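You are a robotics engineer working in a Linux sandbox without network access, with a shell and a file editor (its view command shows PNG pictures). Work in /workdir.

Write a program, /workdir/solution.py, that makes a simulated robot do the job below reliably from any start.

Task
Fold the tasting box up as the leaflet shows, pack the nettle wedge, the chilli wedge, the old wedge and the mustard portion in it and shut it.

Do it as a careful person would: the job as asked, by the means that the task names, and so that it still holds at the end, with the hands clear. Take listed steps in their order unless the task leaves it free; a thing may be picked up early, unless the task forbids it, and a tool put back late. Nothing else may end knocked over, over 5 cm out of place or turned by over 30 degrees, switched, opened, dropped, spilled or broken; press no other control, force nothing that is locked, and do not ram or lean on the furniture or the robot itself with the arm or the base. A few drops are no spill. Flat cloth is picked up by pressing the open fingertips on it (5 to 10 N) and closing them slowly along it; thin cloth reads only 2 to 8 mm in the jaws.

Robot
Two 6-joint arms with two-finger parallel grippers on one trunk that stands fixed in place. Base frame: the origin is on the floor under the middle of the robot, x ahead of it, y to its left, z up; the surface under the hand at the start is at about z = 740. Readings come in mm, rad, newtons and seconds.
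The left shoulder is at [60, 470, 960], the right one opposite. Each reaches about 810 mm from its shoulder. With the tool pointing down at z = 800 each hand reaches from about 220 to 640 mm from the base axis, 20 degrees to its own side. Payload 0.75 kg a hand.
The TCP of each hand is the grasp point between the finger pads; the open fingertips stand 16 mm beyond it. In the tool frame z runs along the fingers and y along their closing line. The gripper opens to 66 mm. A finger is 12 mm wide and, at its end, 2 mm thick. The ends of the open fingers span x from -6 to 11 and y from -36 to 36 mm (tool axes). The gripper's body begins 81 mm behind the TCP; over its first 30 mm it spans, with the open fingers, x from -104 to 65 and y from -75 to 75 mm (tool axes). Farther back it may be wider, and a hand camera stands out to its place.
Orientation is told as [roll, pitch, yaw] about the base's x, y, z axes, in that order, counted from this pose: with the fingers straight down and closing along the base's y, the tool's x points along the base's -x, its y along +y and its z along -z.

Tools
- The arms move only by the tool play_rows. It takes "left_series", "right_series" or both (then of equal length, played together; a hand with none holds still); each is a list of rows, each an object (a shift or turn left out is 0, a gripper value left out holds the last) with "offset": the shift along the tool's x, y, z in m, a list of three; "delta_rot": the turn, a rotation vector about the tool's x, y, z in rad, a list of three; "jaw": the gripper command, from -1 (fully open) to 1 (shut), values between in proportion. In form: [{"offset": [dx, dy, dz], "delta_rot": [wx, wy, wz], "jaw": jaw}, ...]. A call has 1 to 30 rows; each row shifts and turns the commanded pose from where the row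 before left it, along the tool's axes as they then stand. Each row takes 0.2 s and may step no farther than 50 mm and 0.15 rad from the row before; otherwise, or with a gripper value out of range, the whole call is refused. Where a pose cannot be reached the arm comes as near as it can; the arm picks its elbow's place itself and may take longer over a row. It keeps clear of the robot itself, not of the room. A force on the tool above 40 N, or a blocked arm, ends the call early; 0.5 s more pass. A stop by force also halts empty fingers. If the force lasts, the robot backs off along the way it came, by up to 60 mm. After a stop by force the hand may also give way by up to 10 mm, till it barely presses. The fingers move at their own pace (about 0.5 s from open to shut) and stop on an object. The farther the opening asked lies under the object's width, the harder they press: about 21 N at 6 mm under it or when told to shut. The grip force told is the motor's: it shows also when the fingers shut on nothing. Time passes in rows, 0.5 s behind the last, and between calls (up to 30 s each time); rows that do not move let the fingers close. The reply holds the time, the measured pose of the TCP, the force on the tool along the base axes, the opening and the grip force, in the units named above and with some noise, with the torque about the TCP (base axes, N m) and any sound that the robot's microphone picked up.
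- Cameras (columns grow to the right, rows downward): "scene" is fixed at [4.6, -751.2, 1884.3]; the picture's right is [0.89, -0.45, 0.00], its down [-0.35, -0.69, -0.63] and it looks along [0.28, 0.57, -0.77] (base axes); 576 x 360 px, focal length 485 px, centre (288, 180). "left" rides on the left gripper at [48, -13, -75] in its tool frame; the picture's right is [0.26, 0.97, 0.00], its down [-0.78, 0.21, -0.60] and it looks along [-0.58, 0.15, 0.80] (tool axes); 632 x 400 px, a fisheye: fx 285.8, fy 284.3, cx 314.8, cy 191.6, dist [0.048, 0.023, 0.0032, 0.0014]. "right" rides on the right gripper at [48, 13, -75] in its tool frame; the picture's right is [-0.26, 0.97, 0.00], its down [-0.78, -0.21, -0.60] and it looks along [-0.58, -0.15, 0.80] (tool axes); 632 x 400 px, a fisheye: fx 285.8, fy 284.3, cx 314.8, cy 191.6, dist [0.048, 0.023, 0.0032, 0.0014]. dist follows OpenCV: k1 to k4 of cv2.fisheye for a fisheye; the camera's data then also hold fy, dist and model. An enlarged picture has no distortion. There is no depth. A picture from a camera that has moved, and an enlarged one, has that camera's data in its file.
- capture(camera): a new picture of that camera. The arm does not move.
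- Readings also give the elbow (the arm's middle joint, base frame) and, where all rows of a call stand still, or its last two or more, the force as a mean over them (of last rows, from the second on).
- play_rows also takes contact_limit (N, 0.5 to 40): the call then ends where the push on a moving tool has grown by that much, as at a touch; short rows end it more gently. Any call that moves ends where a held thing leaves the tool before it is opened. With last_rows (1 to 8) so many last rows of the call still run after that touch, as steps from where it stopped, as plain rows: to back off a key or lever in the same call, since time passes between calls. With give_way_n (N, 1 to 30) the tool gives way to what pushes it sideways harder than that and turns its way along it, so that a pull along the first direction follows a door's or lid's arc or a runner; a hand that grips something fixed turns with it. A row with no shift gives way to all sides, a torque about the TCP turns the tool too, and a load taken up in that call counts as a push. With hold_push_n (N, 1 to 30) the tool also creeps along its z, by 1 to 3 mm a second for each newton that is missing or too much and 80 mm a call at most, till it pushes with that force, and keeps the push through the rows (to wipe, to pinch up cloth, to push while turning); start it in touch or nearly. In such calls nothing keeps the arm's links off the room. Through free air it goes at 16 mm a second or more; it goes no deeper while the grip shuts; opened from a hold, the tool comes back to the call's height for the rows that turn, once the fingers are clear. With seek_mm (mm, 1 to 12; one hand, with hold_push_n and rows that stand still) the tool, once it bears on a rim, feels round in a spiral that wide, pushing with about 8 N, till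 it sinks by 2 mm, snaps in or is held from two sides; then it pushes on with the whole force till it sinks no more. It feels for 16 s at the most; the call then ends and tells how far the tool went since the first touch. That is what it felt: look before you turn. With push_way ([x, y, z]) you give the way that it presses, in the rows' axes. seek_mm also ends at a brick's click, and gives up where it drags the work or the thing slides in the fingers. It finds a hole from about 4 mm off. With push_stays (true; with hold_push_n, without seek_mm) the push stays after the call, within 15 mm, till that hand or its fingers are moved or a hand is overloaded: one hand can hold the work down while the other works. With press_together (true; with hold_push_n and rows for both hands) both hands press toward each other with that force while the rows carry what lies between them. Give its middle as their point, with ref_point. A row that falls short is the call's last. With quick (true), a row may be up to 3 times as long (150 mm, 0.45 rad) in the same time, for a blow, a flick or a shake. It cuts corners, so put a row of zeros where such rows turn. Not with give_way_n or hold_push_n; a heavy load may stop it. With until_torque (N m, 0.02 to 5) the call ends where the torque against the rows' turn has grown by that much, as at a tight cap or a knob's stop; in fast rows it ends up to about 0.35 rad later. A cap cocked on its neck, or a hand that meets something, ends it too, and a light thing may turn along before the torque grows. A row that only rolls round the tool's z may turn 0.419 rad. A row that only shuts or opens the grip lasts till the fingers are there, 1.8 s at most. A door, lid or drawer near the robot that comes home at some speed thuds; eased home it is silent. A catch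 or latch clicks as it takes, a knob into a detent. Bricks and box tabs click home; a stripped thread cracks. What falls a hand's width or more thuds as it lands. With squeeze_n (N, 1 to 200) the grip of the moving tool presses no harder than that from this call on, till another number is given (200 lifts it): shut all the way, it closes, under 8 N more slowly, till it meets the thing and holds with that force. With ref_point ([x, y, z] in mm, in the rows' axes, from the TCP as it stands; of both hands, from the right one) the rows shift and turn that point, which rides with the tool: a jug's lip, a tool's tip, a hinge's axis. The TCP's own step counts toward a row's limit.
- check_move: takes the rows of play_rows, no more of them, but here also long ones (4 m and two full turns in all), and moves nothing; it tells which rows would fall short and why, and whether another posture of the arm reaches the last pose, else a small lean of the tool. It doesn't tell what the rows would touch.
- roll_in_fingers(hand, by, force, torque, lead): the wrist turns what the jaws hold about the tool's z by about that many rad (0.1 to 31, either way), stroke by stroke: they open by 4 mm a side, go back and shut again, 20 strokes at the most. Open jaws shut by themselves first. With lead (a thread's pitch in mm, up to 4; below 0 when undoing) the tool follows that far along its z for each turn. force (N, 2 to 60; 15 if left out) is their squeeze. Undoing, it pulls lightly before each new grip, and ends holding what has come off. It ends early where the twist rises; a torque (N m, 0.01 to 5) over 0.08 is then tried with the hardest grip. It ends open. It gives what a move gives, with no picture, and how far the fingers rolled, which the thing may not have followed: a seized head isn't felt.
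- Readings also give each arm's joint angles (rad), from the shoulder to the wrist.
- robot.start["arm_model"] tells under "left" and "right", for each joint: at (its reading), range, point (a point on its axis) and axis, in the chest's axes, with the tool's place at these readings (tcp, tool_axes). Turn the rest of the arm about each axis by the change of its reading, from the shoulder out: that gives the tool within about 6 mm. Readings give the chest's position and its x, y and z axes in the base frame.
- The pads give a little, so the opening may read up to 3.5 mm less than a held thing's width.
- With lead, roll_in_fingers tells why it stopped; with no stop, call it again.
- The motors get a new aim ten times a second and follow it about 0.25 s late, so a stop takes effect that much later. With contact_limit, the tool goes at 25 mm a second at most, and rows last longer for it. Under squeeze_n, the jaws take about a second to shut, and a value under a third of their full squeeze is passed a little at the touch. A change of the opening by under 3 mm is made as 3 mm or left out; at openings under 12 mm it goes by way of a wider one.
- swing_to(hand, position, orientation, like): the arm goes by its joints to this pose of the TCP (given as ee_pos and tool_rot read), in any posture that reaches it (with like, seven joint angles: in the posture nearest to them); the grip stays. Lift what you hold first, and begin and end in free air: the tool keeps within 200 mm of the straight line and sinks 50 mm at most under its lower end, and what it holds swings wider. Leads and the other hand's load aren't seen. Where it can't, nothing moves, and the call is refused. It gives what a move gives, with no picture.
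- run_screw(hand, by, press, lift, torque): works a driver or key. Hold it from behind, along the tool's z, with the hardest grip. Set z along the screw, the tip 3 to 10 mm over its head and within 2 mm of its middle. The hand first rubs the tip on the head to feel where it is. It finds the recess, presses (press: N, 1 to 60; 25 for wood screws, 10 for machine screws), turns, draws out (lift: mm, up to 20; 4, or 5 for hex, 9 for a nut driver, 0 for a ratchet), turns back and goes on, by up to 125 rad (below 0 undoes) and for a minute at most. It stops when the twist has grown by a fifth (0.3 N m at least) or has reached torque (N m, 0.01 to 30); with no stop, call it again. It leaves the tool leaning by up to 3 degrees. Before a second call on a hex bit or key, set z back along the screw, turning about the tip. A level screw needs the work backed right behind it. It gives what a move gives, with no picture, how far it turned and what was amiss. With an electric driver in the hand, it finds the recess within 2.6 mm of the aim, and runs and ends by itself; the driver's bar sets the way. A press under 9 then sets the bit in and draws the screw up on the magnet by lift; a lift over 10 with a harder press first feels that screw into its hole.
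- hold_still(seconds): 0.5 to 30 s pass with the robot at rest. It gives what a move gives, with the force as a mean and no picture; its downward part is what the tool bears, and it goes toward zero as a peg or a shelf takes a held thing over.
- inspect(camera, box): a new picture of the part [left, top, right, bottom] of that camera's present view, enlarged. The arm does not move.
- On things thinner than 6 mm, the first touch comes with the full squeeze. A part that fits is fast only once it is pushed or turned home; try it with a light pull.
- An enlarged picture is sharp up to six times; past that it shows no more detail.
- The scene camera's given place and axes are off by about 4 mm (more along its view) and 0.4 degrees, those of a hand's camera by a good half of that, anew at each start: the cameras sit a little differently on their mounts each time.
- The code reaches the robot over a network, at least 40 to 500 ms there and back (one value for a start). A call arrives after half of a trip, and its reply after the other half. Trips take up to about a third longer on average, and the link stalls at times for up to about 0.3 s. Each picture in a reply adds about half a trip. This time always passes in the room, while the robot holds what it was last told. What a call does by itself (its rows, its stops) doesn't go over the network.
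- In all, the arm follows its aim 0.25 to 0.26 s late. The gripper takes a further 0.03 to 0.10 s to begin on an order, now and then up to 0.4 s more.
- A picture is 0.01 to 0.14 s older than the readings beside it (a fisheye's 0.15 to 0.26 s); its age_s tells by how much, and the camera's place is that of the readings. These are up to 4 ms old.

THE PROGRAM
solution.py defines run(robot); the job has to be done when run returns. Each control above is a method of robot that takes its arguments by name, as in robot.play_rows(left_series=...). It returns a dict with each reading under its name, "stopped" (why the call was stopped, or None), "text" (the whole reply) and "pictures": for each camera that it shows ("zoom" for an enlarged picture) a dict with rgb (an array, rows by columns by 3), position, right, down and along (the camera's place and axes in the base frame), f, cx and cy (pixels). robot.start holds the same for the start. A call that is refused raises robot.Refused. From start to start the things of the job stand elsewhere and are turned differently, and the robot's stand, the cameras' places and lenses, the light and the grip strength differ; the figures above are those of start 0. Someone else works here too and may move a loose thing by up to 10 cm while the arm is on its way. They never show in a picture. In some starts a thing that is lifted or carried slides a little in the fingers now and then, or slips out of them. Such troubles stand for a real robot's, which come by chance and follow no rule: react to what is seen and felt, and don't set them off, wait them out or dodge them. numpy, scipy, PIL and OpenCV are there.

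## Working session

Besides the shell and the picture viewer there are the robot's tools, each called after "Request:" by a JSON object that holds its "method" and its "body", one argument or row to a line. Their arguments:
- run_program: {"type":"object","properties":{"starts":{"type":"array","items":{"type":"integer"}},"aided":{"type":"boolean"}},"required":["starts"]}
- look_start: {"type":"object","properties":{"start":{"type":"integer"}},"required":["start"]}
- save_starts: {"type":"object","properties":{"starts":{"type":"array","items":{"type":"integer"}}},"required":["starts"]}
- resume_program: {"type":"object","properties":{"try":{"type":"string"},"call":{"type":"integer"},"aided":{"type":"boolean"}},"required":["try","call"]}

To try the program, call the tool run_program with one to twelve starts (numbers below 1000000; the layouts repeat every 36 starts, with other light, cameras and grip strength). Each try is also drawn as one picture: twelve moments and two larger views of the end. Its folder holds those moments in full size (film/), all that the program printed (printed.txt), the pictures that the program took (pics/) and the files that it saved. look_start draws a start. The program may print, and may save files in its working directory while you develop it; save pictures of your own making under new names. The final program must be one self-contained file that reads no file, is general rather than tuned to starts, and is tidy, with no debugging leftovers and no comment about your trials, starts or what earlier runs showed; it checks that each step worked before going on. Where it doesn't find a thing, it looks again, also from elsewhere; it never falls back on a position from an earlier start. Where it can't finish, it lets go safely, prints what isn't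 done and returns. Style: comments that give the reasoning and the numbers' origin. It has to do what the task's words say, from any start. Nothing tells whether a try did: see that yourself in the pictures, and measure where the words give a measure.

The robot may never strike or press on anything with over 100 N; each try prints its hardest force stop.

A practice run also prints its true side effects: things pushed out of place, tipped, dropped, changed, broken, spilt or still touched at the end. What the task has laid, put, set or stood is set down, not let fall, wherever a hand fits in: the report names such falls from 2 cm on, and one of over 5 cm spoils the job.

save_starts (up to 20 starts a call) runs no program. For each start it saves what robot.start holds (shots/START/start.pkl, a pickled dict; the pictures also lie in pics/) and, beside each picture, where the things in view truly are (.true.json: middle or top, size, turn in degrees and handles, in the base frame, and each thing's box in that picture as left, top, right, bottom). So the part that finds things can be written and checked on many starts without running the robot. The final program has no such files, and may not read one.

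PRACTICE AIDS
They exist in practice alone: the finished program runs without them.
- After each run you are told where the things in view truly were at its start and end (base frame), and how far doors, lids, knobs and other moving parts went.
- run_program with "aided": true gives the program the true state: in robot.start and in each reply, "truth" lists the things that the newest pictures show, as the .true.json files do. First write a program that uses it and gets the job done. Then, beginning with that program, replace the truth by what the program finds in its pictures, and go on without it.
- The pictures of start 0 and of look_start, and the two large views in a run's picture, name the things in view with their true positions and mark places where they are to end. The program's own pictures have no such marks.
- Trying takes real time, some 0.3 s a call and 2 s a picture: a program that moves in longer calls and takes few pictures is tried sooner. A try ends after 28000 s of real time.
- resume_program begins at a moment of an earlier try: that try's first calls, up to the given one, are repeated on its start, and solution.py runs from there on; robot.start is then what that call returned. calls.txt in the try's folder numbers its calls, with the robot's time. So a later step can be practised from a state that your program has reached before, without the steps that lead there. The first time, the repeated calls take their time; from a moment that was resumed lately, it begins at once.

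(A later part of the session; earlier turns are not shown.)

Request:
{"method": "run_program", "body": {
  "starts": [42,47,48,53,54,55,56,58,59,60,61,62],
  "aided": true
}}

```text
start 42: the program ran to its end; ended at 2005 s after 930 calls; force stops 0; side effects: none; picture: runs/087_start42/film.png
truly, at the start (base frame, mm): tasting box middle [422.0, -38.0, 741.0], turned 146.0 degrees; nettle wedge middle [486.0, 273.0, 752.0], turned 7.0 degrees; tasting box inside top [421.0, -39.0, 743.0], turned 146.0 degrees; chilli wedge middle [300.0, 385.0, 752.0], turned -33.0 degrees; old wedge middle [345.0, -456.0, 752.0], turned 77.0 degrees; mustard portion middle [485.0, -396.0, 752.0], turned -85.0 degrees; tasting box right side middle [325.0, 29.0, 741.0], turned to 0.0 degrees (shut 90.0, open 0.0); tasting box right front ear middle [394.0, 130.0, 741.0], turned to -0.0 degrees (shut 90.0, open 0.0); tasting box front wall middle [492.0, 64.0, 741.0], turned to -0.0 degrees (shut 90.0, open 0.0); tasting box back wall middle [353.0, -140.0, 741.0], turned to -0.0 degrees (shut 90.0, open 0.0); tasting box wall top middle [508.0, 89.0, 741.0], turned to -0.0 degrees (shut 90.0, open 0.0); tasting box lid middle [287.0, -237.0, 741.0], turned to 0.0 degrees (shut 90.0, open 0.0); tasting box left back ear middle [451.0, -205.0, 741.0], turned to 0.0 degrees (shut 90.0, open 0.0); tasting box left lid wing middle [374.0, -301.0, 741.0], turned to 0.0 degrees (shut 90.0, open 0.0); tasting box right back ear middle [256.0, -73.0, 741.0], turned to 0.0 degrees (shut 90.0, open 0.0); tasting box inner wall middle [525.0, 113.0, 741.0], turned to -0.0 degrees (shut 90.0, open 0.0)
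truly, at the end (base frame, mm): tasting box middle [393.0, 17.0, 741.0], turned -179.0 degrees; tasting box inside top [393.0, 15.0, 743.0], turned -179.0 degrees; old wedge middle [427.0, -18.0, 755.0], turned -43.0 degrees; mustard portion middle [349.0, -26.0, 755.0], turned -83.0 degrees; tasting box wall top middle [391.0, 110.0, 795.0], turned to 88.5 degrees (shut 90.0, open 0.0); tasting box right front ear middle [329.0, 109.0, 768.0], turned to 89.6 degrees (shut 90.0, open 0.0); tasting box front wall middle [391.0, 114.0, 768.0], turned to 89.5 degrees (shut 90.0, open 0.0); tasting box inner wall middle [391.0, 106.0, 769.0], turned to 90.7 degrees (shut 90.0, open 0.0); tasting box lid flap middle [391.0, 102.0, 766.0], turned to 85.5 degrees (shut 90.0, open 0.0); tasting box right back ear middle [331.0, -78.0, 768.0], turned to 89.6 degrees (shut 90.0, open 0.0); tasting box back wall middle [394.0, -81.0, 768.0], turned to 87.8 degrees (shut 90.0, open 0.0); tasting box left back ear middle [456.0, -76.0, 768.0], turned to 89.5 degrees (shut 90.0, open 0.0); tasting box lid middle [393.0, 10.0, 791.0], turned to 94.3 degrees (shut 90.0, open 0.0); tasting box right side middle [301.0, 16.0, 768.0], turned to 89.6 degrees (shut 90.0, open 0.0); tasting box right lid wing middle [306.0, 11.0, 770.0], turned to 92.0 degrees (shut 90.0, open 0.0)
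truly, parts that move: tasting box right side turns from 90 (shut) to 0 (open) degrees: 0 at the start, 0 to 151.7 on the way, 89.6 at the end; tasting box right front ear turns from 90 (shut) to 0 (open) degrees: -0 at the start, -48.2 to 152.1 on the way, 89.6 at the end; tasting box front wall turns from 90 (shut) to 0 (open) degrees: -0 at the start, -0 to 90.5 on the way, 89.5 at the end; tasting box back wall turns from 90 (shut) to 0 (open) degrees: -0 at the start, -0.6 to 90.6 on the way, 87.8 at the end; tasting box wall top turns from 90 (shut) to 0 (open) degrees: -0 at the start, -0.3 to 98.1 on the way, 88.5 at the end; tasting box lid turns from 90 (shut) to 0 (open) degrees: 0 at the start, -1.4 to 94.3 on the way, 94.3 at the end; tasting box left back ear turns from 90 (shut) to 0 (open) degrees: 0 at the start, -58 to 163.9 on the way, 89.5 at the end; tasting box left lid wing turns from 90 (shut) to 0 (open) degrees: 0 at the start, 0 to 157.3 on the way, 91.8 at the end
CHECKPOINT shut call 928
The box is folded, packed and shut.
END None 930 box [393.0, 17.0, 741.0] 1 t0 nS=90 fS=90? nFE=90 fFE=90? nBE=90 fBE=90 FW=90 WT=88 IW=91 BW=88 LID=94 nW=92 fW=92? FL=86

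start 47: the program ran to its end; ended at 2010 s after 999 calls; force stops 0; side effects: none; picture: runs/087_start47/film.png
truly, at the start (base frame, mm): tasting box middle [437.0, 173.0, 741.0], turned -179.0 degrees; nettle wedge middle [508.0, 486.0, 752.0], turned 119.0 degrees; tasting box inside top [437.0, 172.0, 743.0], turned -179.0 degrees; chilli wedge middle [360.0, 481.0, 752.0], turned 129.0 degrees; old wedge middle [640.0, -240.0, 752.0], turned -45.0 degrees; mustard portion middle [326.0, -333.0, 752.0], turned -83.0 degrees; tasting box right lid wing middle [332.0, -73.0, 741.0], turned to 0.0 degrees (shut 90.0, open 0.0); tasting box lid middle [440.0, -68.0, 741.0], turned to 0.0 degrees (shut 90.0, open 0.0); tasting box right back ear middle [320.0, 50.0, 741.0], turned to 0.0 degrees (shut 90.0, open 0.0); tasting box lid flap middle [441.0, -181.0, 741.0], turned to 0.0 degrees (shut 90.0, open 0.0); tasting box back wall middle [438.0, 50.0, 741.0], turned to -0.0 degrees (shut 90.0, open 0.0); tasting box inner wall middle [435.0, 356.0, 741.0], turned to -0.0 degrees (shut 90.0, open 0.0); tasting box wall top middle [435.0, 327.0, 741.0], turned to -0.0 degrees (shut 90.0, open 0.0); tasting box left lid wing middle [547.0, -70.0, 741.0], turned to 0.0 degrees (shut 90.0, open 0.0); tasting box front wall middle [435.0, 297.0, 741.0], turned to -0.0 degrees (shut 90.0, open 0.0); tasting box right front ear middle [317.0, 295.0, 741.0], turned to -0.0 degrees (shut 90.0, open 0.0)
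truly, at the end (base frame, mm): tasting box middle [391.0, 10.0, 741.0], turned -179.0 degrees; tasting box inside top [391.0, 9.0, 743.0], turned -179.0 degrees; old wedge middle [427.0, -23.0, 755.0], turned -44.0 degrees; tasting box wall top middle [390.0, 104.0, 795.0], turned to 87.4 degrees (shut 90.0, open 0.0); tasting box front wall middle [390.0, 107.0, 768.0], turned to 89.5 degrees (shut 90.0, open 0.0); tasting box inner wall middle [390.0, 100.0, 769.0], turned to 91.8 degrees (shut 90.0, open 0.0); tasting box lid flap middle [390.0, 95.0, 766.0], turned to 85.5 degrees (shut 90.0, open 0.0); tasting box right back ear middle [329.0, -84.0, 768.0], turned to 89.6 degrees (shut 90.0, open 0.0); tasting box back wall middle [392.0, -87.0, 768.0], turned to 87.8 degrees (shut 90.0, open 0.0); tasting box left back ear middle [454.0, -83.0, 768.0], turned to 89.5 degrees (shut 90.0, open 0.0); ring weight middle [565.0, -682.0, 750.0], turned -90.0 degrees; tasting box lid middle [391.0, 3.0, 791.0], turned to 94.3 degrees (shut 90.0, open 0.0); tasting box right side middle [299.0, 9.0, 768.0], turned to 89.6 degrees (shut 90.0, open 0.0); tasting box right lid wing middle [305.0, 5.0, 770.0], turned to 92.1 degrees (shut 90.0, open 0.0)
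truly, parts that move: tasting box right lid wing turns from 90 (shut) to 0 (open) degrees: 0 at the start, 0 to 157.4 on the way, 92.1 at the end; tasting box lid turns from 90 (shut) to 0 (open) degrees: 0 at the start, 0 to 94.3 on the way, 94.3 at the end; tasting box right back ear turns from 90 (shut) to 0 (open) degrees: 0 at the start, -46.9 to 156 on the way, 89.6 at the end; tasting box lid flap turns from 90 (shut) to 0 (open) degrees: 0 at the start, 0 to 123.2 on the way, 85.5 at the end; tasting box back wall turns from 90 (shut) to 0 (open) degrees: -0 at the start, -0.3 to 90.6 on the way, 87.8 at the end; tasting box inner wall turns from 90 (shut) to 0 (open) degrees: -0 at the start, -0 to 101.9 on the way, 91.8 at the end; tasting box wall top turns from 90 (shut) to 0 (open) degrees: -0 at the start, -0 to 98.2 on the way, 87.4 at the end; tasting box left lid wing turns from 90 (shut) to 0 (open) degrees: 0 at the start, 0 to 156.6 on the way, 91.7 at the end
CHECKPOINT shut call 997
The box is folded, packed and shut.
END None 999 box [391.0, 10.0, 741.0] 1 t0 nS=90 fS=90? nFE=90? fFE=90? nBE=90 fBE=90 FW=90 WT=87 IW=92 BW=88 LID=94 nW=92 fW=92? FL=86

start 48: the program ran to its end; ended at 1048 s after 551 calls; force stops 0; side effects: none; picture: runs/087_start48/film.png
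truly, at the start (base frame, mm): tasting box middle [476.0, 30.0, 741.0], turned -176.0 degrees; nettle wedge middle [631.0, 374.0, 752.0], turned 144.0 degrees; tasting box inside top [476.0, 28.0, 743.0], turned -176.0 degrees; chilli wedge middle [477.0, 384.0, 752.0], turned 13.0 degrees; old wedge middle [637.0, -422.0, 752.0], turned 125.0 degrees; mustard portion middle [459.0, -405.0, 752.0], turned -174.0 degrees; tasting box right back ear middle [367.0, -101.0, 741.0], turned to 0.0 degrees (shut 90.0, open 0.0); tasting box inner wall middle [462.0, 212.0, 741.0], turned to -0.0 degrees (shut 90.0, open 0.0); tasting box wall top middle [464.0, 182.0, 741.0], turned to -0.0 degrees (shut 90.0, open 0.0); tasting box front wall middle [466.0, 153.0, 741.0], turned to -0.0 degrees (shut 90.0, open 0.0); tasting box right lid wing middle [386.0, -222.0, 741.0], turned to 0.0 degrees (shut 90.0, open 0.0); tasting box right front ear middle [349.0, 143.0, 741.0], turned to -0.0 degrees (shut 90.0, open 0.0); tasting box right side middle [358.0, 21.0, 741.0], turned to 0.0 degrees (shut 90.0, open 0.0); tasting box back wall middle [485.0, -93.0, 741.0], turned to -0.0 degrees (shut 90.0, open 0.0); tasting box lid middle [494.0, -211.0, 741.0], turned to 0.0 degrees (shut 90.0, open 0.0); tasting box left front ear middle [584.0, 161.0, 741.0], turned to -0.0 degrees (shut 90.0, open 0.0)
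truly, at the end (base frame, mm): tasting box middle [402.0, 57.0, 742.0], turned -178.0 degrees; nettle wedge middle [631.0, 374.0, 752.0], turned 144.0 degrees; tasting box inside top [402.0, 55.0, 743.0], turned -178.0 degrees; chilli wedge middle [477.0, 384.0, 752.0], turned 13.0 degrees; old wedge middle [637.0, -422.0, 752.0], turned 125.0 degrees; mustard portion middle [459.0, -405.0, 752.0], turned -174.0 degrees; tasting box lid flap middle [414.0, -298.0, 742.0], turned to 0.0 degrees (shut 90.0, open 0.0); tasting box wall top middle [399.0, 150.0, 794.0], turned to 90.6 degrees (shut 90.0, open 0.0); tasting box right lid wing middle [302.0, -191.0, 742.0], turned to 0.0 degrees (shut 90.0, open 0.0); tasting box front wall middle [398.0, 154.0, 768.0], turned to 89.5 degrees (shut 90.0, open 0.0); tasting box lid middle [410.0, -184.0, 741.0], turned to 0.0 degrees (shut 90.0, open 0.0); tasting box inner wall middle [399.0, 147.0, 768.0], turned to 88.6 degrees (shut 90.0, open 0.0); tasting box left front ear middle [461.0, 152.0, 768.0], turned to 89.6 degrees (shut 90.0, open 0.0); tasting box left lid wing middle [518.0, -184.0, 742.0], turned to 0.0 degrees (shut 90.0, open 0.0); tasting box right side middle [310.0, 54.0, 768.0], turned to 90.4 degrees (shut 90.0, open 0.0); tasting box back wall middle [406.0, -66.0, 741.0], turned to -0.0 degrees (shut 90.0, open 0.0)
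truly, parts that move: tasting box right back ear turns from 90 (shut) to 0 (open) degrees: 0 at the start, -42.7 to 155.5 on the way, 91 at the end; tasting box inner wall turns from 90 (shut) to 0 (open) degrees: -0 at the start, -1.1 to 109.3 on the way, 88.6 at the end; tasting box wall top turns from 90 (shut) to 0 (open) degrees: -0 at the start, -0.5 to 98.2 on the way, 90.6 at the end; tasting box front wall turns from 90 (shut) to 0 (open) degrees: -0 at the start, -0 to 90.5 on the way, 89.5 at the end; tasting box right lid wing turns from 90 (shut) to 0 (open) degrees: 0 at the start, 0 to 0 on the way, 0 at the end; tasting box right front ear turns from 90 (shut) to 0 (open) degrees: -0 at the start, -42.8 to 143.5 on the way, 89.6 at the end; tasting box right side turns from 90 (shut) to 0 (open) degrees: 0 at the start, 0 to 150.3 on the way, 90.4 at the end; tasting box back wall turns from 90 (shut) to 0 (open) degrees: -0 at the start, -0 to 0.1 on the way, -0 at the end
END None 551 box [402.0, 57.0, 742.0] 2 t0 nS=90 fS=90? nFE=90? fFE=90? nBE=91 fBE=94? FW=90 WT=91 IW=89

start 53: the program ran to its end; ended at 1964 s after 957 calls; force stops 0; side effects: none; picture: runs/087_start53/film.png
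truly, at the start (base frame, mm): tasting box middle [441.0, 60.0, 741.0], turned 156.0 degrees; nettle wedge middle [576.0, 305.0, 752.0], turned -167.0 degrees; tasting box inside top [440.0, 59.0, 743.0], turned 156.0 degrees; chilli wedge middle [359.0, 374.0, 752.0], turned -44.0 degrees; old wedge middle [469.0, -383.0, 752.0], turned 156.0 degrees; mustard portion middle [621.0, -387.0, 752.0], turned 162.0 degrees; tasting box right lid wing middle [242.0, -119.0, 741.0], turned to 0.0 degrees (shut 90.0, open 0.0); tasting box right back ear middle [283.0, -3.0, 741.0], turned to 0.0 degrees (shut 90.0, open 0.0); tasting box lid middle [342.0, -160.0, 741.0], turned to 0.0 degrees (shut 90.0, open 0.0); tasting box right side middle [333.0, 108.0, 741.0], turned to 0.0 degrees (shut 90.0, open 0.0); tasting box back wall middle [390.0, -52.0, 741.0], turned to -0.0 degrees (shut 90.0, open 0.0); tasting box lid flap middle [295.0, -264.0, 741.0], turned to 0.0 degrees (shut 90.0, open 0.0); tasting box right front ear middle [383.0, 220.0, 741.0], turned to -0.0 degrees (shut 90.0, open 0.0); tasting box left lid wing middle [439.0, -207.0, 741.0], turned to 0.0 degrees (shut 90.0, open 0.0); tasting box left back ear middle [498.0, -100.0, 741.0], turned to 0.0 degrees (shut 90.0, open 0.0); tasting box front wall middle [491.0, 173.0, 741.0], turned to -0.0 degrees (shut 90.0, open 0.0)
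truly, at the end (base frame, mm): tasting box middle [394.0, -15.0, 741.0], turned -178.0 degrees; nettle wedge middle [429.0, 27.0, 755.0], turned 47.0 degrees; tasting box inside top [394.0, -17.0, 743.0], turned -178.0 degrees; chilli wedge middle [359.0, 21.0, 755.0], turned 136.0 degrees; old wedge middle [431.0, -47.0, 755.0], turned -44.0 degrees; tasting box right back ear middle [333.0, -110.0, 768.0], turned to 89.1 degrees (shut 90.0, open 0.0); tasting box lid flap middle [392.0, 50.0, 907.0], turned to 26.0 degrees (shut 90.0, open 0.0); tasting box back wall middle [396.0, -115.0, 768.0], turned to 82.6 degrees (shut 90.0, open 0.0); tasting box wall top middle [391.0, 79.0, 795.0], turned to 85.6 degrees (shut 90.0, open 0.0); tasting box front wall middle [391.0, 82.0, 768.0], turned to 89.5 degrees (shut 90.0, open 0.0); tasting box left back ear middle [458.0, -107.0, 768.0], turned to 89.7 degrees (shut 90.0, open 0.0); tasting box lid middle [394.0, -45.0, 849.0], turned to 60.8 degrees (shut 90.0, open 0.0); tasting box inner wall middle [391.0, 75.0, 769.0], turned to 93.6 degrees (shut 90.0, open 0.0); tasting box right lid wing middle [307.0, -32.0, 834.0], turned to 89.6 degrees (shut 90.0, open 0.0); tasting box left lid wing middle [481.0, -27.0, 834.0], turned to 89.4 degrees (shut 90.0, open 0.0); tasting box right side middle [302.0, -17.0, 768.0], turned to 89.1 degrees (shut 90.0, open 0.0)
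truly, parts that move: tasting box right lid wing turns from 90 (shut) to 0 (open) degrees: 0 at the start, 0 to 154.8 on the way, 89.6 at the end; tasting box right back ear turns from 90 (shut) to 0 (open) degrees: 0 at the start, -47.5 to 153.1 on the way, 89.1 at the end; tasting box lid turns from 90 (shut) to 0 (open) degrees: 0 at the start, -1.4 to 90.6 on the way, 60.8 at the end; tasting box right side turns from 90 (shut) to 0 (open) degrees: 0 at the start, 0 to 151.7 on the way, 89.1 at the end; tasting box back wall turns from 90 (shut) to 0 (open) degrees: -0 at the start, -0.7 to 90.6 on the way, 82.6 at the end; tasting box lid flap turns from 90 (shut) to 0 (open) degrees: 0 at the start, 0 to 123.6 on the way, 26 at the end; tasting box right front ear turns from 90 (shut) to 0 (open) degrees: -0 at the start, -47.6 to 153.2 on the way, 89.6 at the end; tasting box left lid wing turns from 90 (shut) to 0 (open) degrees: 0 at the start, 0 to 158.1 on the way, 89.4 at the end

Not done: shut the lid (the lid would not stay shut).
END None 957 box [394.0, -15.0, 741.0] 2 t0 nS=89 fS=90? nFE=90? fFE=90? nBE=89 fBE=90 FW=90 WT=86 IW=94 BW=83 LID=61 nW=90 fW=89 FL=26

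start 54: the program ran to its end; ended at 1690 s after 904 calls; force stops 0; side effects: none; picture: runs/087_start54/film.png
truly, at the start (base frame, mm): tasting box middle [395.0, 40.0, 741.0], turned -170.0 degrees; nettle wedge middle [517.0, 313.0, 752.0], turned -172.0 degrees; tasting box inside top [395.0, 39.0, 743.0], turned -170.0 degrees; chilli wedge middle [385.0, 392.0, 752.0], turned 17.0 degrees; old wedge middle [648.0, -414.0, 752.0], turned -50.0 degrees; mustard portion middle [492.0, -418.0, 752.0], turned 136.0 degrees; tasting box front wall middle [374.0, 162.0, 741.0], turned to -0.0 degrees (shut 90.0, open 0.0); tasting box wall top middle [369.0, 191.0, 741.0], turned to -0.0 degrees (shut 90.0, open 0.0); tasting box right front ear middle [258.0, 141.0, 741.0], turned to -0.0 degrees (shut 90.0, open 0.0); tasting box inner wall middle [364.0, 220.0, 741.0], turned to -0.0 degrees (shut 90.0, open 0.0); tasting box right back ear middle [299.0, -100.0, 741.0], turned to 0.0 degrees (shut 90.0, open 0.0); tasting box right side middle [278.0, 21.0, 741.0], turned to 0.0 degrees (shut 90.0, open 0.0); tasting box right lid wing middle [329.0, -219.0, 741.0], turned to 0.0 degrees (shut 90.0, open 0.0); tasting box back wall middle [415.0, -81.0, 741.0], turned to -0.0 degrees (shut 90.0, open 0.0); tasting box lid middle [435.0, -197.0, 741.0], turned to 0.0 degrees (shut 90.0, open 0.0); tasting box left front ear middle [490.0, 181.0, 741.0], turned to -0.0 degrees (shut 90.0, open 0.0)
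truly, at the end (base frame, mm): tasting box middle [388.0, 8.0, 741.0], turned -180.0 degrees; tasting box inside top [388.0, 6.0, 743.0], turned -180.0 degrees; mustard portion middle [407.0, -35.0, 755.0], turned 137.0 degrees; tasting box wall top middle [387.0, 101.0, 795.0], turned to 88.5 degrees (shut 90.0, open 0.0); tasting box front wall middle [387.0, 105.0, 768.0], turned to 89.5 degrees (shut 90.0, open 0.0); tasting box inner wall middle [387.0, 98.0, 769.0], turned to 90.8 degrees (shut 90.0, open 0.0); tasting box lid flap middle [387.0, 93.0, 766.0], turned to 85.6 degrees (shut 90.0, open 0.0); tasting box right back ear middle [326.0, -86.0, 768.0], turned to 89.5 degrees (shut 90.0, open 0.0); tasting box back wall middle [388.0, -90.0, 768.0], turned to 87.9 degrees (shut 90.0, open 0.0); tasting box left back ear middle [451.0, -85.0, 768.0], turned to 89.5 degrees (shut 90.0, open 0.0); tasting box lid middle [388.0, 1.0, 791.0], turned to 94.2 degrees (shut 90.0, open 0.0); tasting box right side middle [296.0, 7.0, 768.0], turned to 90.4 degrees (shut 90.0, open 0.0); tasting box right lid wing middle [302.0, 3.0, 770.0], turned to 92.2 degrees (shut 90.0, open 0.0)
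truly, parts that move: tasting box front wall turns from 90 (shut) to 0 (open) degrees: -0 at the start, -0 to 90.5 on the way, 89.5 at the end; tasting box wall top turns from 90 (shut) to 0 (open) degrees: -0 at the start, -0 to 98.2 on the way, 88.5 at the end; tasting box right front ear turns from 90 (shut) to 0 (open) degrees: -0 at the start, -48.6 to 151.3 on the way, 89.6 at the end; tasting box inner wall turns from 90 (shut) to 0 (open) degrees: -0 at the start, -0 to 102.7 on the way, 90.8 at the end; tasting box right back ear turns from 90 (shut) to 0 (open) degrees: 0 at the start, -48.5 to 155.6 on the way, 89.5 at the end; tasting box right side turns from 90 (shut) to 0 (open) degrees: 0 at the start, 0 to 152 on the way, 90.4 at the end; tasting box right lid wing turns from 90 (shut) to 0 (open) degrees: 0 at the start, 0 to 155.8 on the way, 92.2 at the end; tasting box back wall turns from 90 (shut) to 0 (open) degrees: -0 at the start, -0.7 to 90.6 on the way, 87.9 at the end
CHECKPOINT shut call 902
The box is folded, packed and shut.
END None 904 box [388.0, 8.0, 741.0] 0 t0 nS=90 fS=90? nFE=90? fFE=90? nBE=90 fBE=90 FW=90 WT=88 IW=91 BW=88 LID=94 nW=92 fW=90? FL=86

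start 55: the program ran to its end; ended at 2331 s after 1061 calls; force stops 0; side effects: none; picture: runs/087_start55/film.png
truly, at the start (base frame, mm): tasting box middle [412.0, -79.0, 741.0], turned -177.0 degrees; nettle wedge middle [682.0, 226.0, 752.0], turned -159.0 degrees; tasting box inside top [412.0, -81.0, 743.0], turned -177.0 degrees; chilli wedge middle [482.0, 326.0, 752.0], turned -71.0 degrees; old wedge middle [643.0, -498.0, 752.0], turned 60.0 degrees; mustard portion middle [409.0, -524.0, 752.0], turned 114.0 degrees; tasting box wall top middle [403.0, 74.0, 741.0], turned to -0.0 degrees (shut 90.0, open 0.0); tasting box front wall middle [405.0, 44.0, 741.0], turned to -0.0 degrees (shut 90.0, open 0.0); tasting box right front ear middle [287.0, 36.0, 741.0], turned to -0.0 degrees (shut 90.0, open 0.0); tasting box inner wall middle [401.0, 103.0, 741.0], turned to -0.0 degrees (shut 90.0, open 0.0); tasting box right side middle [294.0, -86.0, 741.0], turned to -0.0 degrees (shut 90.0, open 0.0); tasting box left front ear middle [522.0, 50.0, 741.0], turned to -0.0 degrees (shut 90.0, open 0.0); tasting box right back ear middle [301.0, -208.0, 741.0], turned to 0.0 degrees (shut 90.0, open 0.0); tasting box back wall middle [419.0, -202.0, 741.0], turned to -0.0 degrees (shut 90.0, open 0.0); tasting box left side middle [530.0, -72.0, 741.0], turned to 0.0 degrees (shut 90.0, open 0.0); tasting box right lid wing middle [319.0, -330.0, 741.0], turned to 0.0 degrees (shut 90.0, open 0.0)
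truly, at the end (base frame, mm): tasting box middle [386.0, 5.0, 741.0], turned -178.0 degrees; tasting box inside top [386.0, 3.0, 743.0], turned -178.0 degrees; mustard portion middle [343.0, -40.0, 755.0], turned 116.0 degrees; tasting box wall top middle [383.0, 99.0, 795.0], turned to 87.3 degrees (shut 90.0, open 0.0); tasting box front wall middle [383.0, 102.0, 768.0], turned to 89.5 degrees (shut 90.0, open 0.0); tasting box right front ear middle [321.0, 97.0, 768.0], turned to 89.6 degrees (shut 90.0, open 0.0); tasting box right back ear middle [326.0, -90.0, 768.0], turned to 89.5 degrees (shut 90.0, open 0.0); tasting box inner wall middle [383.0, 95.0, 769.0], turned to 91.9 degrees (shut 90.0, open 0.0); tasting box lid flap middle [384.0, 90.0, 774.0], turned to 87.8 degrees (shut 90.0, open 0.0); tasting box back wall middle [389.0, -93.0, 768.0], turned to 87.6 degrees (shut 90.0, open 0.0); tasting box left back ear middle [451.0, -86.0, 768.0], turned to 89.5 degrees (shut 90.0, open 0.0); tasting box lid middle [386.0, -2.0, 795.0], turned to 91.8 degrees (shut 90.0, open 0.0); tasting box right lid wing middle [300.0, -1.0, 775.0], turned to 92.1 degrees (shut 90.0, open 0.0); tasting box right side middle [294.0, 2.0, 768.0], turned to 89.2 degrees (shut 90.0, open 0.0)
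truly, parts that move: tasting box wall top turns from 90 (shut) to 0 (open) degrees: -0 at the start, -0 to 97.9 on the way, 87.3 at the end; tasting box front wall turns from 90 (shut) to 0 (open) degrees: -0 at the start, -0 to 90.5 on the way, 89.5 at the end; tasting box right front ear turns from 90 (shut) to 0 (open) degrees: -0 at the start, -54.5 to 153 on the way, 89.6 at the end; tasting box inner wall turns from 90 (shut) to 0 (open) degrees: -0 at the start, -1.6 to 109.4 on the way, 91.9 at the end; tasting box right side turns from 90 (shut) to 0 (open) degrees: -0 at the start, -0.1 to 153.6 on the way, 89.2 at the end; tasting box left front ear turns from 90 (shut) to 0 (open) degrees: -0 at the start, -46.8 to 157.8 on the way, 89.6 at the end; tasting box right back ear turns from 90 (shut) to 0 (open) degrees: 0 at the start, -54.5 to 158.4 on the way, 89.5 at the end; tasting box back wall turns from 90 (shut) to 0 (open) degrees: -0 at the start, -0.2 to 90.6 on the way, 87.6 at the end
CHECKPOINT shut call 1059
The box is folded, packed and shut.
END None 1061 box [386.0, 5.0, 741.0] 2 t0 nS=89 fS=90? nFE=90 fFE=90? nBE=90 fBE=90 FW=90 WT=87 IW=92 BW=88 LID=92 nW=92 fW=92? FL=88

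start 56: the program ran to its end; ended at 1448 s after 817 calls; force stops 0; side effects: none; picture: runs/087_start56/film.png
truly, at the start (base frame, mm): tasting box middle [452.0, 59.0, 741.0], turned -175.0 degrees; nettle wedge middle [487.0, 437.0, 752.0], turned -114.0 degrees; tasting box inside top [452.0, 57.0, 743.0], turned -175.0 degrees; chilli wedge middle [728.0, 390.0, 752.0], turned 87.0 degrees; old wedge middle [590.0, -376.0, 752.0], turned 6.0 degrees; mustard portion middle [294.0, -316.0, 752.0], turned 75.0 degrees; tasting box right lid wing middle [366.0, -195.0, 741.0], turned to 0.0 degrees (shut 90.0, open 0.0); tasting box right back ear middle [345.0, -74.0, 741.0], turned to 0.0 degrees (shut 90.0, open 0.0); tasting box lid middle [473.0, -182.0, 741.0], turned to 0.0 degrees (shut 90.0, open 0.0); tasting box right front ear middle [324.0, 171.0, 741.0], turned to -0.0 degrees (shut 90.0, open 0.0); tasting box back wall middle [463.0, -64.0, 741.0], turned to -0.0 degrees (shut 90.0, open 0.0); tasting box right side middle [334.0, 48.0, 741.0], turned to 0.0 degrees (shut 90.0, open 0.0); tasting box lid flap middle [483.0, -295.0, 741.0], turned to 0.0 degrees (shut 90.0, open 0.0); tasting box front wall middle [441.0, 182.0, 741.0], turned to -0.0 degrees (shut 90.0, open 0.0); tasting box wall top middle [438.0, 211.0, 741.0], turned to -0.0 degrees (shut 90.0, open 0.0); tasting box inner wall middle [436.0, 241.0, 741.0], turned to -0.0 degrees (shut 90.0, open 0.0)
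truly, at the end (base frame, mm): tasting box middle [356.0, 206.0, 742.0], turned -180.0 degrees; nettle wedge middle [387.0, 237.0, 755.0], turned 43.0 degrees; tasting box inside top [356.0, 204.0, 743.0], turned -180.0 degrees; chilli wedge middle [719.0, 425.0, 752.0], turned 43.0 degrees; old wedge middle [590.0, -376.0, 752.0], turned 6.0 degrees; mustard portion middle [357.0, -390.0, 752.0], turned 75.0 degrees; tasting box wall top middle [355.0, 300.0, 795.0], turned to 89.4 degrees (shut 90.0, open 0.0); tasting box inner wall middle [355.0, 296.0, 768.0], turned to 89.8 degrees (shut 90.0, open 0.0); tasting box right side middle [264.0, 206.0, 768.0], turned to 90.4 degrees (shut 90.0, open 0.0); tasting box left side middle [447.0, 206.0, 768.0], turned to 89.9 degrees (shut 90.0, open 0.0); tasting box lid flap middle [357.0, -149.0, 742.0], turned to 0.0 degrees (shut 90.0, open 0.0); tasting box right back ear middle [294.0, 114.0, 768.0], turned to 91.8 degrees (shut 90.0, open 0.0); tasting box left back ear middle [418.0, 115.0, 768.0], turned to 94.7 degrees (shut 90.0, open 0.0); tasting box back wall middle [356.0, 83.0, 742.0], turned to -0.0 degrees (shut 90.0, open 0.0); tasting box lid middle [356.0, -35.0, 741.0], turned to 0.0 degrees (shut 90.0, open 0.0); tasting box right lid wing middle [248.0, -39.0, 742.0], turned to 0.0 degrees (shut 90.0, open 0.0)
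truly, parts that move: tasting box right lid wing turns from 90 (shut) to 0 (open) degrees: 0 at the start, 0 to 0 on the way, 0 at the end; tasting box right back ear turns from 90 (shut) to 0 (open) degrees: 0 at the start, -49.9 to 156.8 on the way, 91.8 at the end; tasting box lid turns from 90 (shut) to 0 (open) degrees: 0 at the start, 0 to 0.3 on the way, 0 at the end; tasting box right front ear turns from 90 (shut) to 0 (open) degrees: -0 at the start, -50 to 151.6 on the way, 89.6 at the end; tasting box back wall turns from 90 (shut) to 0 (open) degrees: -0 at the start, -0.3 to -0 on the way, -0 at the end; tasting box right side turns from 90 (shut) to 0 (open) degrees: 0 at the start, 0 to 152.3 on the way, 90.4 at the end; tasting box lid flap turns from 90 (shut) to 0 (open) degrees: 0 at the start, 0 to 0 on the way, 0 at the end; tasting box front wall turns from 90 (shut) to 0 (open) degrees: -0 at the start, -0 to 90.5 on the way, 89.5 at the end
END None 817 box [356.0, 206.0, 742.0] 0 t0 nS=90 fS=90 nFE=90? fFE=90? nBE=92 fBE=95 FW=90? WT=89 IW=90

start 58: the program ran to its end; ended at 1079 s after 522 calls; force stops 0; side effects: none; picture: runs/087_start58/film.png
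truly, at the start (base frame, mm): tasting box middle [475.0, -7.0, 741.0], turned -164.0 degrees; nettle wedge middle [528.0, 422.0, 752.0], turned -173.0 degrees; tasting box inside top [475.0, -8.0, 743.0], turned -164.0 degrees; chilli wedge middle [402.0, 361.0, 752.0], turned 80.0 degrees; old wedge middle [619.0, -556.0, 752.0], turned 26.0 degrees; mustard portion middle [504.0, -433.0, 752.0], turned 155.0 degrees; tasting box right back ear middle [395.0, -157.0, 741.0], turned to 0.0 degrees (shut 90.0, open 0.0); tasting box right front ear middle [328.0, 78.0, 741.0], turned to -0.0 degrees (shut 90.0, open 0.0); tasting box right lid wing middle [439.0, -272.0, 741.0], turned to 0.0 degrees (shut 90.0, open 0.0); tasting box wall top middle [433.0, 140.0, 741.0], turned to -0.0 degrees (shut 90.0, open 0.0); tasting box inner wall middle [424.0, 169.0, 741.0], turned to -0.0 degrees (shut 90.0, open 0.0); tasting box front wall middle [441.0, 112.0, 741.0], turned to -0.0 degrees (shut 90.0, open 0.0); tasting box right side middle [361.0, -39.0, 741.0], turned to 0.0 degrees (shut 90.0, open 0.0); tasting box back wall middle [509.0, -125.0, 741.0], turned to -0.0 degrees (shut 90.0, open 0.0); tasting box lid middle [542.0, -239.0, 741.0], turned to 0.0 degrees (shut 90.0, open 0.0); tasting box left front ear middle [554.0, 144.0, 741.0], turned to -0.0 degrees (shut 90.0, open 0.0)
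truly, at the end (base frame, mm): tasting box middle [397.0, 58.0, 742.0], turned 180.0 degrees; nettle wedge middle [528.0, 422.0, 752.0], turned -173.0 degrees; tasting box inside top [397.0, 57.0, 743.0], turned 180.0 degrees; chilli wedge middle [394.0, 394.0, 752.0], turned 1.0 degrees; old wedge middle [619.0, -556.0, 752.0], turned 26.0 degrees; mustard portion middle [504.0, -433.0, 752.0], turned 155.0 degrees; tasting box lid flap middle [396.0, -296.0, 742.0], turned to 0.0 degrees (shut 90.0, open 0.0); tasting box wall top middle [397.0, 152.0, 795.0], turned to 90.2 degrees (shut 90.0, open 0.0); tasting box right lid wing middle [288.0, -186.0, 742.0], turned to 0.0 degrees (shut 90.0, open 0.0); tasting box lid middle [396.0, -183.0, 741.0], turned to 0.0 degrees (shut 90.0, open 0.0); tasting box front wall middle [397.0, 155.0, 768.0], turned to 89.5 degrees (shut 90.0, open 0.0); tasting box inner wall middle [397.0, 148.0, 768.0], turned to 89.0 degrees (shut 90.0, open 0.0); tasting box left front ear middle [459.0, 152.0, 768.0], turned to 89.6 degrees (shut 90.0, open 0.0); tasting box left lid wing middle [504.0, -187.0, 742.0], turned to 0.0 degrees (shut 90.0, open 0.0); tasting box right side middle [305.0, 58.0, 768.0], turned to 90.2 degrees (shut 90.0, open 0.0); tasting box back wall middle [396.0, -65.0, 741.0], turned to -0.0 degrees (shut 90.0, open 0.0)
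truly, parts that move: tasting box right back ear turns from 90 (shut) to 0 (open) degrees: 0 at the start, -46.8 to 158 on the way, 92.9 at the end; tasting box right front ear turns from 90 (shut) to 0 (open) degrees: -0 at the start, -46.8 to 151.7 on the way, 89.6 at the end; tasting box right lid wing turns from 90 (shut) to 0 (open) degrees: 0 at the start, -0.6 to 0 on the way, 0 at the end; tasting box wall top turns from 90 (shut) to 0 (open) degrees: -0 at the start, -0 to 98 on the way, 90.2 at the end; tasting box inner wall turns from 90 (shut) to 0 (open) degrees: -0 at the start, -0 to 109.4 on the way, 89 at the end; tasting box front wall turns from 90 (shut) to 0 (open) degrees: -0 at the start, -0 to 90.5 on the way, 89.5 at the end; tasting box right side turns from 90 (shut) to 0 (open) degrees: 0 at the start, -0.1 to 151.4 on the way, 90.2 at the end; tasting box back wall turns from 90 (shut) to 0 (open) degrees: -0 at the start, -0 to 0.1 on the way, -0 at the end
END None 522 box [397.0, 58.0, 742.0] 0 t0 nS=90 fS=90? nFE=90? fFE=90? nBE=93 fBE=94? FW=90 WT=90 IW=89

start 59: the program ran to its end; ended at 2205 s after 1072 calls; force stops 0; side effects: none; picture: runs/087_start59/film.png
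truly, at the start (base frame, mm): tasting box middle [357.0, 64.0, 741.0], turned -169.0 degrees; nettle wedge middle [540.0, 306.0, 752.0], turned -150.0 degrees; tasting box inside top [357.0, 63.0, 743.0], turned -169.0 degrees; chilli wedge middle [485.0, 514.0, 752.0], turned 5.0 degrees; old wedge middle [548.0, -404.0, 752.0], turned -163.0 degrees; mustard portion middle [634.0, -253.0, 752.0], turned -159.0 degrees; tasting box lid middle [404.0, -172.0, 741.0], turned to 0.0 degrees (shut 90.0, open 0.0); tasting box back wall middle [381.0, -56.0, 741.0], turned to -0.0 degrees (shut 90.0, open 0.0); tasting box right lid wing middle [298.0, -197.0, 741.0], turned to 0.0 degrees (shut 90.0, open 0.0); tasting box left lid wing middle [510.0, -155.0, 741.0], turned to 0.0 degrees (shut 90.0, open 0.0); tasting box right back ear middle [265.0, -79.0, 741.0], turned to 0.0 degrees (shut 90.0, open 0.0); tasting box lid flap middle [426.0, -283.0, 741.0], turned to 0.0 degrees (shut 90.0, open 0.0); tasting box left back ear middle [496.0, -33.0, 741.0], turned to 0.0 degrees (shut 90.0, open 0.0); tasting box inner wall middle [322.0, 244.0, 741.0], turned to -0.0 degrees (shut 90.0, open 0.0); tasting box wall top middle [327.0, 215.0, 741.0], turned to -0.0 degrees (shut 90.0, open 0.0); tasting box front wall middle [333.0, 185.0, 741.0], turned to -0.0 degrees (shut 90.0, open 0.0)
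truly, at the end (base frame, mm): tasting box middle [390.0, 1.0, 741.0], turned -179.0 degrees; tasting box inside top [390.0, -1.0, 743.0], turned -179.0 degrees; old wedge middle [427.0, -34.0, 755.0], turned -44.0 degrees; mustard portion middle [349.0, -44.0, 755.0], turned -159.0 degrees; tasting box wall top middle [389.0, 94.0, 795.0], turned to 87.5 degrees (shut 90.0, open 0.0); tasting box right front ear middle [327.0, 94.0, 768.0], turned to 89.6 degrees (shut 90.0, open 0.0); tasting box front wall middle [389.0, 98.0, 768.0], turned to 89.5 degrees (shut 90.0, open 0.0); tasting box right back ear middle [328.0, -93.0, 768.0], turned to 89.5 degrees (shut 90.0, open 0.0); tasting box inner wall middle [389.0, 90.0, 769.0], turned to 91.7 degrees (shut 90.0, open 0.0); tasting box back wall middle [391.0, -97.0, 768.0], turned to 87.7 degrees (shut 90.0, open 0.0); tasting box lid flap middle [389.0, 86.0, 767.0], turned to 85.7 degrees (shut 90.0, open 0.0); tasting box left back ear middle [453.0, -92.0, 768.0], turned to 89.5 degrees (shut 90.0, open 0.0); ring weight middle [515.0, -682.0, 750.0], turned -90.0 degrees; tasting box lid middle [390.0, -6.0, 792.0], turned to 94.1 degrees (shut 90.0, open 0.0)
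truly, parts that move: tasting box lid turns from 90 (shut) to 0 (open) degrees: 0 at the start, -1.2 to 94.1 on the way, 94.1 at the end; tasting box back wall turns from 90 (shut) to 0 (open) degrees: -0 at the start, -0.6 to 90.6 on the way, 87.7 at the end; tasting box right lid wing turns from 90 (shut) to 0 (open) degrees: 0 at the start, 0 to 156 on the way, 91.9 at the end; tasting box left lid wing turns from 90 (shut) to 0 (open) degrees: 0 at the start, 0 to 157 on the way, 91 at the end; tasting box right back ear turns from 90 (shut) to 0 (open) degrees: 0 at the start, -48.2 to 155 on the way, 89.5 at the end; tasting box lid flap turns from 90 (shut) to 0 (open) degrees: 0 at the start, 0 to 123.3 on the way, 85.7 at the end; tasting box left back ear turns from 90 (shut) to 0 (open) degrees: 0 at the start, -51.1 to 161.8 on the way, 89.5 at the end; tasting box inner wall turns from 90 (shut) to 0 (open) degrees: -0 at the start, -1.2 to 109.5 on the way, 91.7 at the end
CHECKPOINT shut call 1070
The box is folded, packed and shut.
END None 1072 box [390.0, 1.0, 741.0] 1 t0 nS=89? fS=90? nFE=90 fFE=90? nBE=90 fBE=90 FW=90 WT=88 IW=92 BW=88 LID=94 nW=92? fW=91? FL=86

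start 60: the program ran to its end; ended at 2047 s after 947 calls; force stops 0; side effects: none; picture: runs/087_start60/film.png
truly, at the start (base frame, mm): tasting box middle [418.0, 20.0, 741.0], turned 164.0 degrees; nettle wedge middle [375.0, 329.0, 752.0], turned -11.0 degrees; tasting box inside top [417.0, 18.0, 743.0], turned 164.0 degrees; chilli wedge middle [559.0, 446.0, 752.0], turned -155.0 degrees; old wedge middle [553.0, -306.0, 752.0], turned 161.0 degrees; mustard portion middle [423.0, -427.0, 752.0], turned 114.0 degrees; tasting box right front ear middle [337.0, 170.0, 741.0], turned to -0.0 degrees (shut 90.0, open 0.0); tasting box right back ear middle [271.0, -66.0, 741.0], turned to 0.0 degrees (shut 90.0, open 0.0); tasting box right side middle [304.0, 52.0, 741.0], turned to 0.0 degrees (shut 90.0, open 0.0); tasting box right lid wing middle [247.0, -186.0, 741.0], turned to 0.0 degrees (shut 90.0, open 0.0); tasting box front wall middle [451.0, 139.0, 741.0], turned to -0.0 degrees (shut 90.0, open 0.0); tasting box back wall middle [384.0, -99.0, 741.0], turned to -0.0 degrees (shut 90.0, open 0.0); tasting box wall top middle [459.0, 167.0, 741.0], turned to -0.0 degrees (shut 90.0, open 0.0); tasting box inner wall middle [467.0, 196.0, 741.0], turned to -0.0 degrees (shut 90.0, open 0.0); tasting box lid middle [352.0, -212.0, 741.0], turned to 0.0 degrees (shut 90.0, open 0.0); tasting box left back ear middle [498.0, -130.0, 741.0], turned to 0.0 degrees (shut 90.0, open 0.0)
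truly, at the end (base frame, mm): tasting box middle [392.0, 14.0, 741.0], turned -179.0 degrees; tasting box inside top [392.0, 13.0, 743.0], turned -179.0 degrees; tasting box wall top middle [390.0, 108.0, 795.0], turned to 87.7 degrees (shut 90.0, open 0.0); tasting box front wall middle [390.0, 111.0, 768.0], turned to 89.5 degrees (shut 90.0, open 0.0); tasting box inner wall middle [390.0, 104.0, 769.0], turned to 91.5 degrees (shut 90.0, open 0.0); tasting box lid flap middle [390.0, 100.0, 771.0], turned to 87.0 degrees (shut 90.0, open 0.0); tasting box right back ear middle [331.0, -80.0, 768.0], turned to 89.5 degrees (shut 90.0, open 0.0); tasting box back wall middle [393.0, -83.0, 768.0], turned to 87.7 degrees (shut 90.0, open 0.0); tasting box left back ear middle [455.0, -78.0, 768.0], turned to 89.5 degrees (shut 90.0, open 0.0); tasting box lid middle [392.0, 7.0, 794.0], turned to 92.7 degrees (shut 90.0, open 0.0); tasting box right side middle [300.0, 13.0, 768.0], turned to 89.3 degrees (shut 90.0, open 0.0); tasting box right lid wing middle [306.0, 9.0, 773.0], turned to 92.8 degrees (shut 90.0, open 0.0)
truly, parts that move: tasting box right front ear turns from 90 (shut) to 0 (open) degrees: -0 at the start, -41.6 to 149.7 on the way, 89.6 at the end; tasting box right back ear turns from 90 (shut) to 0 (open) degrees: 0 at the start, -41.5 to 156.6 on the way, 89.5 at the end; tasting box right side turns from 90 (shut) to 0 (open) degrees: 0 at the start, 0 to 150 on the way, 89.3 at the end; tasting box right lid wing turns from 90 (shut) to 0 (open) degrees: 0 at the start, 0 to 157.7 on the way, 92.8 at the end; tasting box front wall turns from 90 (shut) to 0 (open) degrees: -0 at the start, -0 to 90.5 on the way, 89.5 at the end;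 tasting box back wall turns from 90 (shut) to 0 (open) degrees: -0 at the start, -0.6 to 90.6 on the way, 87.7 at the end; tasting box wall top turns from 90 (shut) to 0 (open) degrees: -0 at the start, -0 to 98.2 on the way, 87.7 at the end; tasting box inner wall turns from 90 (shut) to 0 (open) degrees: -0 at the start, -1.8 to 109.3 on the way, 91.5 at the end
CHECKPOINT shut call 945
The box is folded, packed and shut.
END None 947 box [392.0, 14.0, 741.0] 1 t0 nS=89 fS=90? nFE=90? fFE=90? nBE=90 fBE=90 FW=90 WT=88 IW=92 BW=88 LID=93 nW=93 fW=93? FL=87

start 61: the program ran to its end; ended at 2019 s after 967 calls; force stops 0; side effects: none; picture: runs/087_start61/film.png
truly, at the start (base frame, mm): tasting box middle [408.0, 78.0, 741.0], turned 151.0 degrees; nettle wedge middle [624.0, 347.0, 752.0], turned -57.0 degrees; tasting box inside top [408.0, 76.0, 743.0], turned 151.0 degrees; chilli wedge middle [331.0, 430.0, 752.0], turned 141.0 degrees; old wedge middle [455.0, -441.0, 752.0], turned 132.0 degrees; mustard portion middle [441.0, -308.0, 752.0], turned 134.0 degrees; tasting box lid middle [293.0, -134.0, 741.0], turned to -0.0 degrees (shut 90.0, open 0.0); tasting box right front ear middle [364.0, 242.0, 741.0], turned to -0.0 degrees (shut 90.0, open 0.0); tasting box left lid wing middle [386.0, -189.0, 741.0], turned to 0.0 degrees (shut 90.0, open 0.0); tasting box back wall middle [349.0, -30.0, 741.0], turned to -0.0 degrees (shut 90.0, open 0.0); tasting box right side middle [305.0, 135.0, 741.0], turned to 0.0 degrees (shut 90.0, open 0.0); tasting box front wall middle [468.0, 186.0, 741.0], turned to -0.0 degrees (shut 90.0, open 0.0); tasting box wall top middle [482.0, 212.0, 741.0], turned to -0.0 degrees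 (shut 90.0, open 0.0); tasting box left back ear middle [453.0, -86.0, 741.0], turned to 0.0 degrees (shut 90.0, open 0.0); tasting box inner wall middle [496.0, 238.0, 741.0], turned to -0.0 degrees (shut 90.0, open 0.0); tasting box right lid wing middle [196.0, -85.0, 741.0], turned to 0.0 degrees (shut 90.0, open 0.0)
truly, at the end (base frame, mm): tasting box middle [391.0, 13.0, 741.0], turned -180.0 degrees; tasting box inside top [391.0, 11.0, 743.0], turned -180.0 degrees; tasting box wall top middle [391.0, 106.0, 795.0], turned to 87.7 degrees (shut 90.0, open 0.0); tasting box front wall middle [391.0, 109.0, 768.0], turned to 89.5 degrees (shut 90.0, open 0.0); tasting box inner wall middle [391.0, 102.0, 769.0], turned to 91.5 degrees (shut 90.0, open 0.0); tasting box lid flap middle [391.0, 98.0, 768.0], turned to 86.1 degrees (shut 90.0, open 0.0); tasting box right back ear middle [330.0, -81.0, 768.0], turned to 89.5 degrees (shut 90.0, open 0.0); tasting box back wall middle [392.0, -85.0, 768.0], turned to 87.7 degrees (shut 90.0, open 0.0); tasting box lid middle [391.0, 6.0, 792.0], turned to 93.8 degrees (shut 90.0, open 0.0); tasting box right side middle [300.0, 12.0, 768.0], turned to 89.9 degrees (shut 90.0, open 0.0); tasting box right lid wing middle [305.0, 8.0, 771.0], turned to 91.5 degrees (shut 90.0, open 0.0)
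truly, parts that move: tasting box lid turns from 90 (shut) to 0 (open) degrees: -0 at the start, -1.1 to 93.8 on the way, 93.8 at the end; tasting box right front ear turns from 90 (shut) to 0 (open) degrees: -0 at the start, -46.5 to 154.7 on the way, 89.6 at the end; tasting box left lid wing turns from 90 (shut) to 0 (open) degrees: 0 at the start, 0 to 157.8 on the way, 92.9 at the end; tasting box back wall turns from 90 (shut) to 0 (open) degrees: -0 at the start, -0.7 to 90.6 on the way, 87.7 at the end; tasting box right side turns from 90 (shut) to 0 (open) degrees: 0 at the start, 0 to 151.5 on the way, 89.9 at the end; tasting box front wall turns from 90 (shut) to 0 (open) degrees: -0 at the start, -0 to 90.5 on the way, 89.5 at the end; tasting box wall top turns from 90 (shut) to 0 (open) degrees: -0 at the start, -0 to 98.1 on the way, 87.7 at the end; tasting box left back ear turns from 90 (shut) to 0 (open) degrees: 0 at the start, -56.8 to 159.5 on the way, 89.5 at the end
CHECKPOINT shut call 965
The box is folded, packed and shut.
END None 967 box [391.0, 13.0, 741.0] 0 t0 nS=90 fS=90? nFE=90? fFE=90? nBE=90 fBE=90? FW=90 WT=88 IW=92 BW=88 LID=94 nW=92 fW=93? FL=86

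start 62: the program ran to its end; ended at 1862 s after 858 calls; force stops 0; side effects: none; picture: runs/087_start62/film.png
truly, at the start (base frame, mm): tasting box middle [459.0, 93.0, 741.0], turned 179.0 degrees; nettle wedge middle [409.0, 360.0, 752.0], turned 163.0 degrees; tasting box inside top [459.0, 92.0, 743.0], turned 179.0 degrees; chilli wedge middle [619.0, 441.0, 752.0], turned -132.0 degrees; old wedge middle [666.0, -356.0, 752.0], turned -15.0 degrees; mustard portion middle [378.0, -384.0, 752.0], turned -161.0 degrees; tasting box right lid wing middle [347.0, -150.0, 741.0], turned to 0.0 degrees (shut 90.0, open 0.0); tasting box right back ear middle [339.0, -27.0, 741.0], turned to 0.0 degrees (shut 90.0, open 0.0); tasting box lid middle [455.0, -148.0, 741.0], turned to 0.0 degrees (shut 90.0, open 0.0); tasting box back wall middle [457.0, -30.0, 741.0], turned to -0.0 degrees (shut 90.0, open 0.0); tasting box lid flap middle [454.0, -261.0, 741.0], turned to 0.0 degrees (shut 90.0, open 0.0); tasting box right side middle [341.0, 95.0, 741.0], turned to 0.0 degrees (shut 90.0, open 0.0); tasting box right front ear middle [343.0, 218.0, 741.0], turned to -0.0 degrees (shut 90.0, open 0.0); tasting box left lid wing middle [563.0, -153.0, 741.0], turned to 0.0 degrees (shut 90.0, open 0.0); tasting box left back ear middle [575.0, -31.0, 741.0], turned to 0.0 degrees (shut 90.0, open 0.0); tasting box front wall middle [461.0, 217.0, 741.0], turned to -0.0 degrees (shut 90.0, open 0.0)
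truly, at the end (base frame, mm): tasting box middle [384.0, 11.0, 741.0], turned -179.0 degrees; tasting box inside top [384.0, 10.0, 743.0], turned -179.0 degrees; mustard portion middle [342.0, -32.0, 755.0], turned -159.0 degrees; tasting box wall top middle [382.0, 105.0, 795.0], turned to 88.2 degrees (shut 90.0, open 0.0); tasting box front wall middle [382.0, 108.0, 768.0], turned to 89.5 degrees (shut 90.0, open 0.0); tasting box lid flap middle [382.0, 97.0, 766.0], turned to 85.5 degrees (shut 90.0, open 0.0); tasting box right back ear middle [323.0, -83.0, 768.0], turned to 89.6 degrees (shut 90.0, open 0.0); tasting box back wall middle [385.0, -86.0, 768.0], turned to 87.8 degrees (shut 90.0, open 0.0); tasting box left back ear middle [447.0, -81.0, 768.0], turned to 89.5 degrees (shut 90.0, open 0.0); tasting box lid middle [384.0, 4.0, 791.0], turned to 94.3 degrees (shut 90.0, open 0.0); tasting box right side middle [292.0, 10.0, 768.0], turned to 89.6 degrees (shut 90.0, open 0.0); tasting box right lid wing middle [298.0, 6.0, 770.0], turned to 91.9 degrees (shut 90.0, open 0.0)
truly, parts that move: tasting box right lid wing turns from 90 (shut) to 0 (open) degrees: 0 at the start, 0 to 154.9 on the way, 91.9 at the end; tasting box right back ear turns from 90 (shut) to 0 (open) degrees: 0 at the start, -54.4 to 157.5 on the way, 89.6 at the end; tasting box lid turns from 90 (shut) to 0 (open) degrees: 0 at the start, -1.4 to 94.3 on the way, 94.3 at the end; tasting box back wall turns from 90 (shut) to 0 (open) degrees: -0 at the start, -0.7 to 90.6 on the way, 87.8 at the end; tasting box lid flap turns from 90 (shut) to 0 (open) degrees: 0 at the start, 0 to 124.6 on the way, 85.5 at the end; tasting box right side turns from 90 (shut) to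 0 (open) degrees: 0 at the start, 0 to 153.4 on the way, 89.6 at the end; tasting box right front ear turns from 90 (shut) to 0 (open) degrees: -0 at the start, -54.5 to 152.7 on the way, 89.6 at the end; tasting box left lid wing turns from 90 (shut) to 0 (open) degrees: 0 at the start, 0 to 157.8 on the way, 92.3 at the end
CHECKPOINT shut call 856
The box is folded, packed and shut.
END None 858 box [384.0, 11.0, 741.0] 1 t0 nS=90 fS=90? nFE=90? fFE=90? nBE=90 fBE=90 FW=90 WT=88 IW=91 BW=88 LID=94 nW=92 fW=92? FL=86
```

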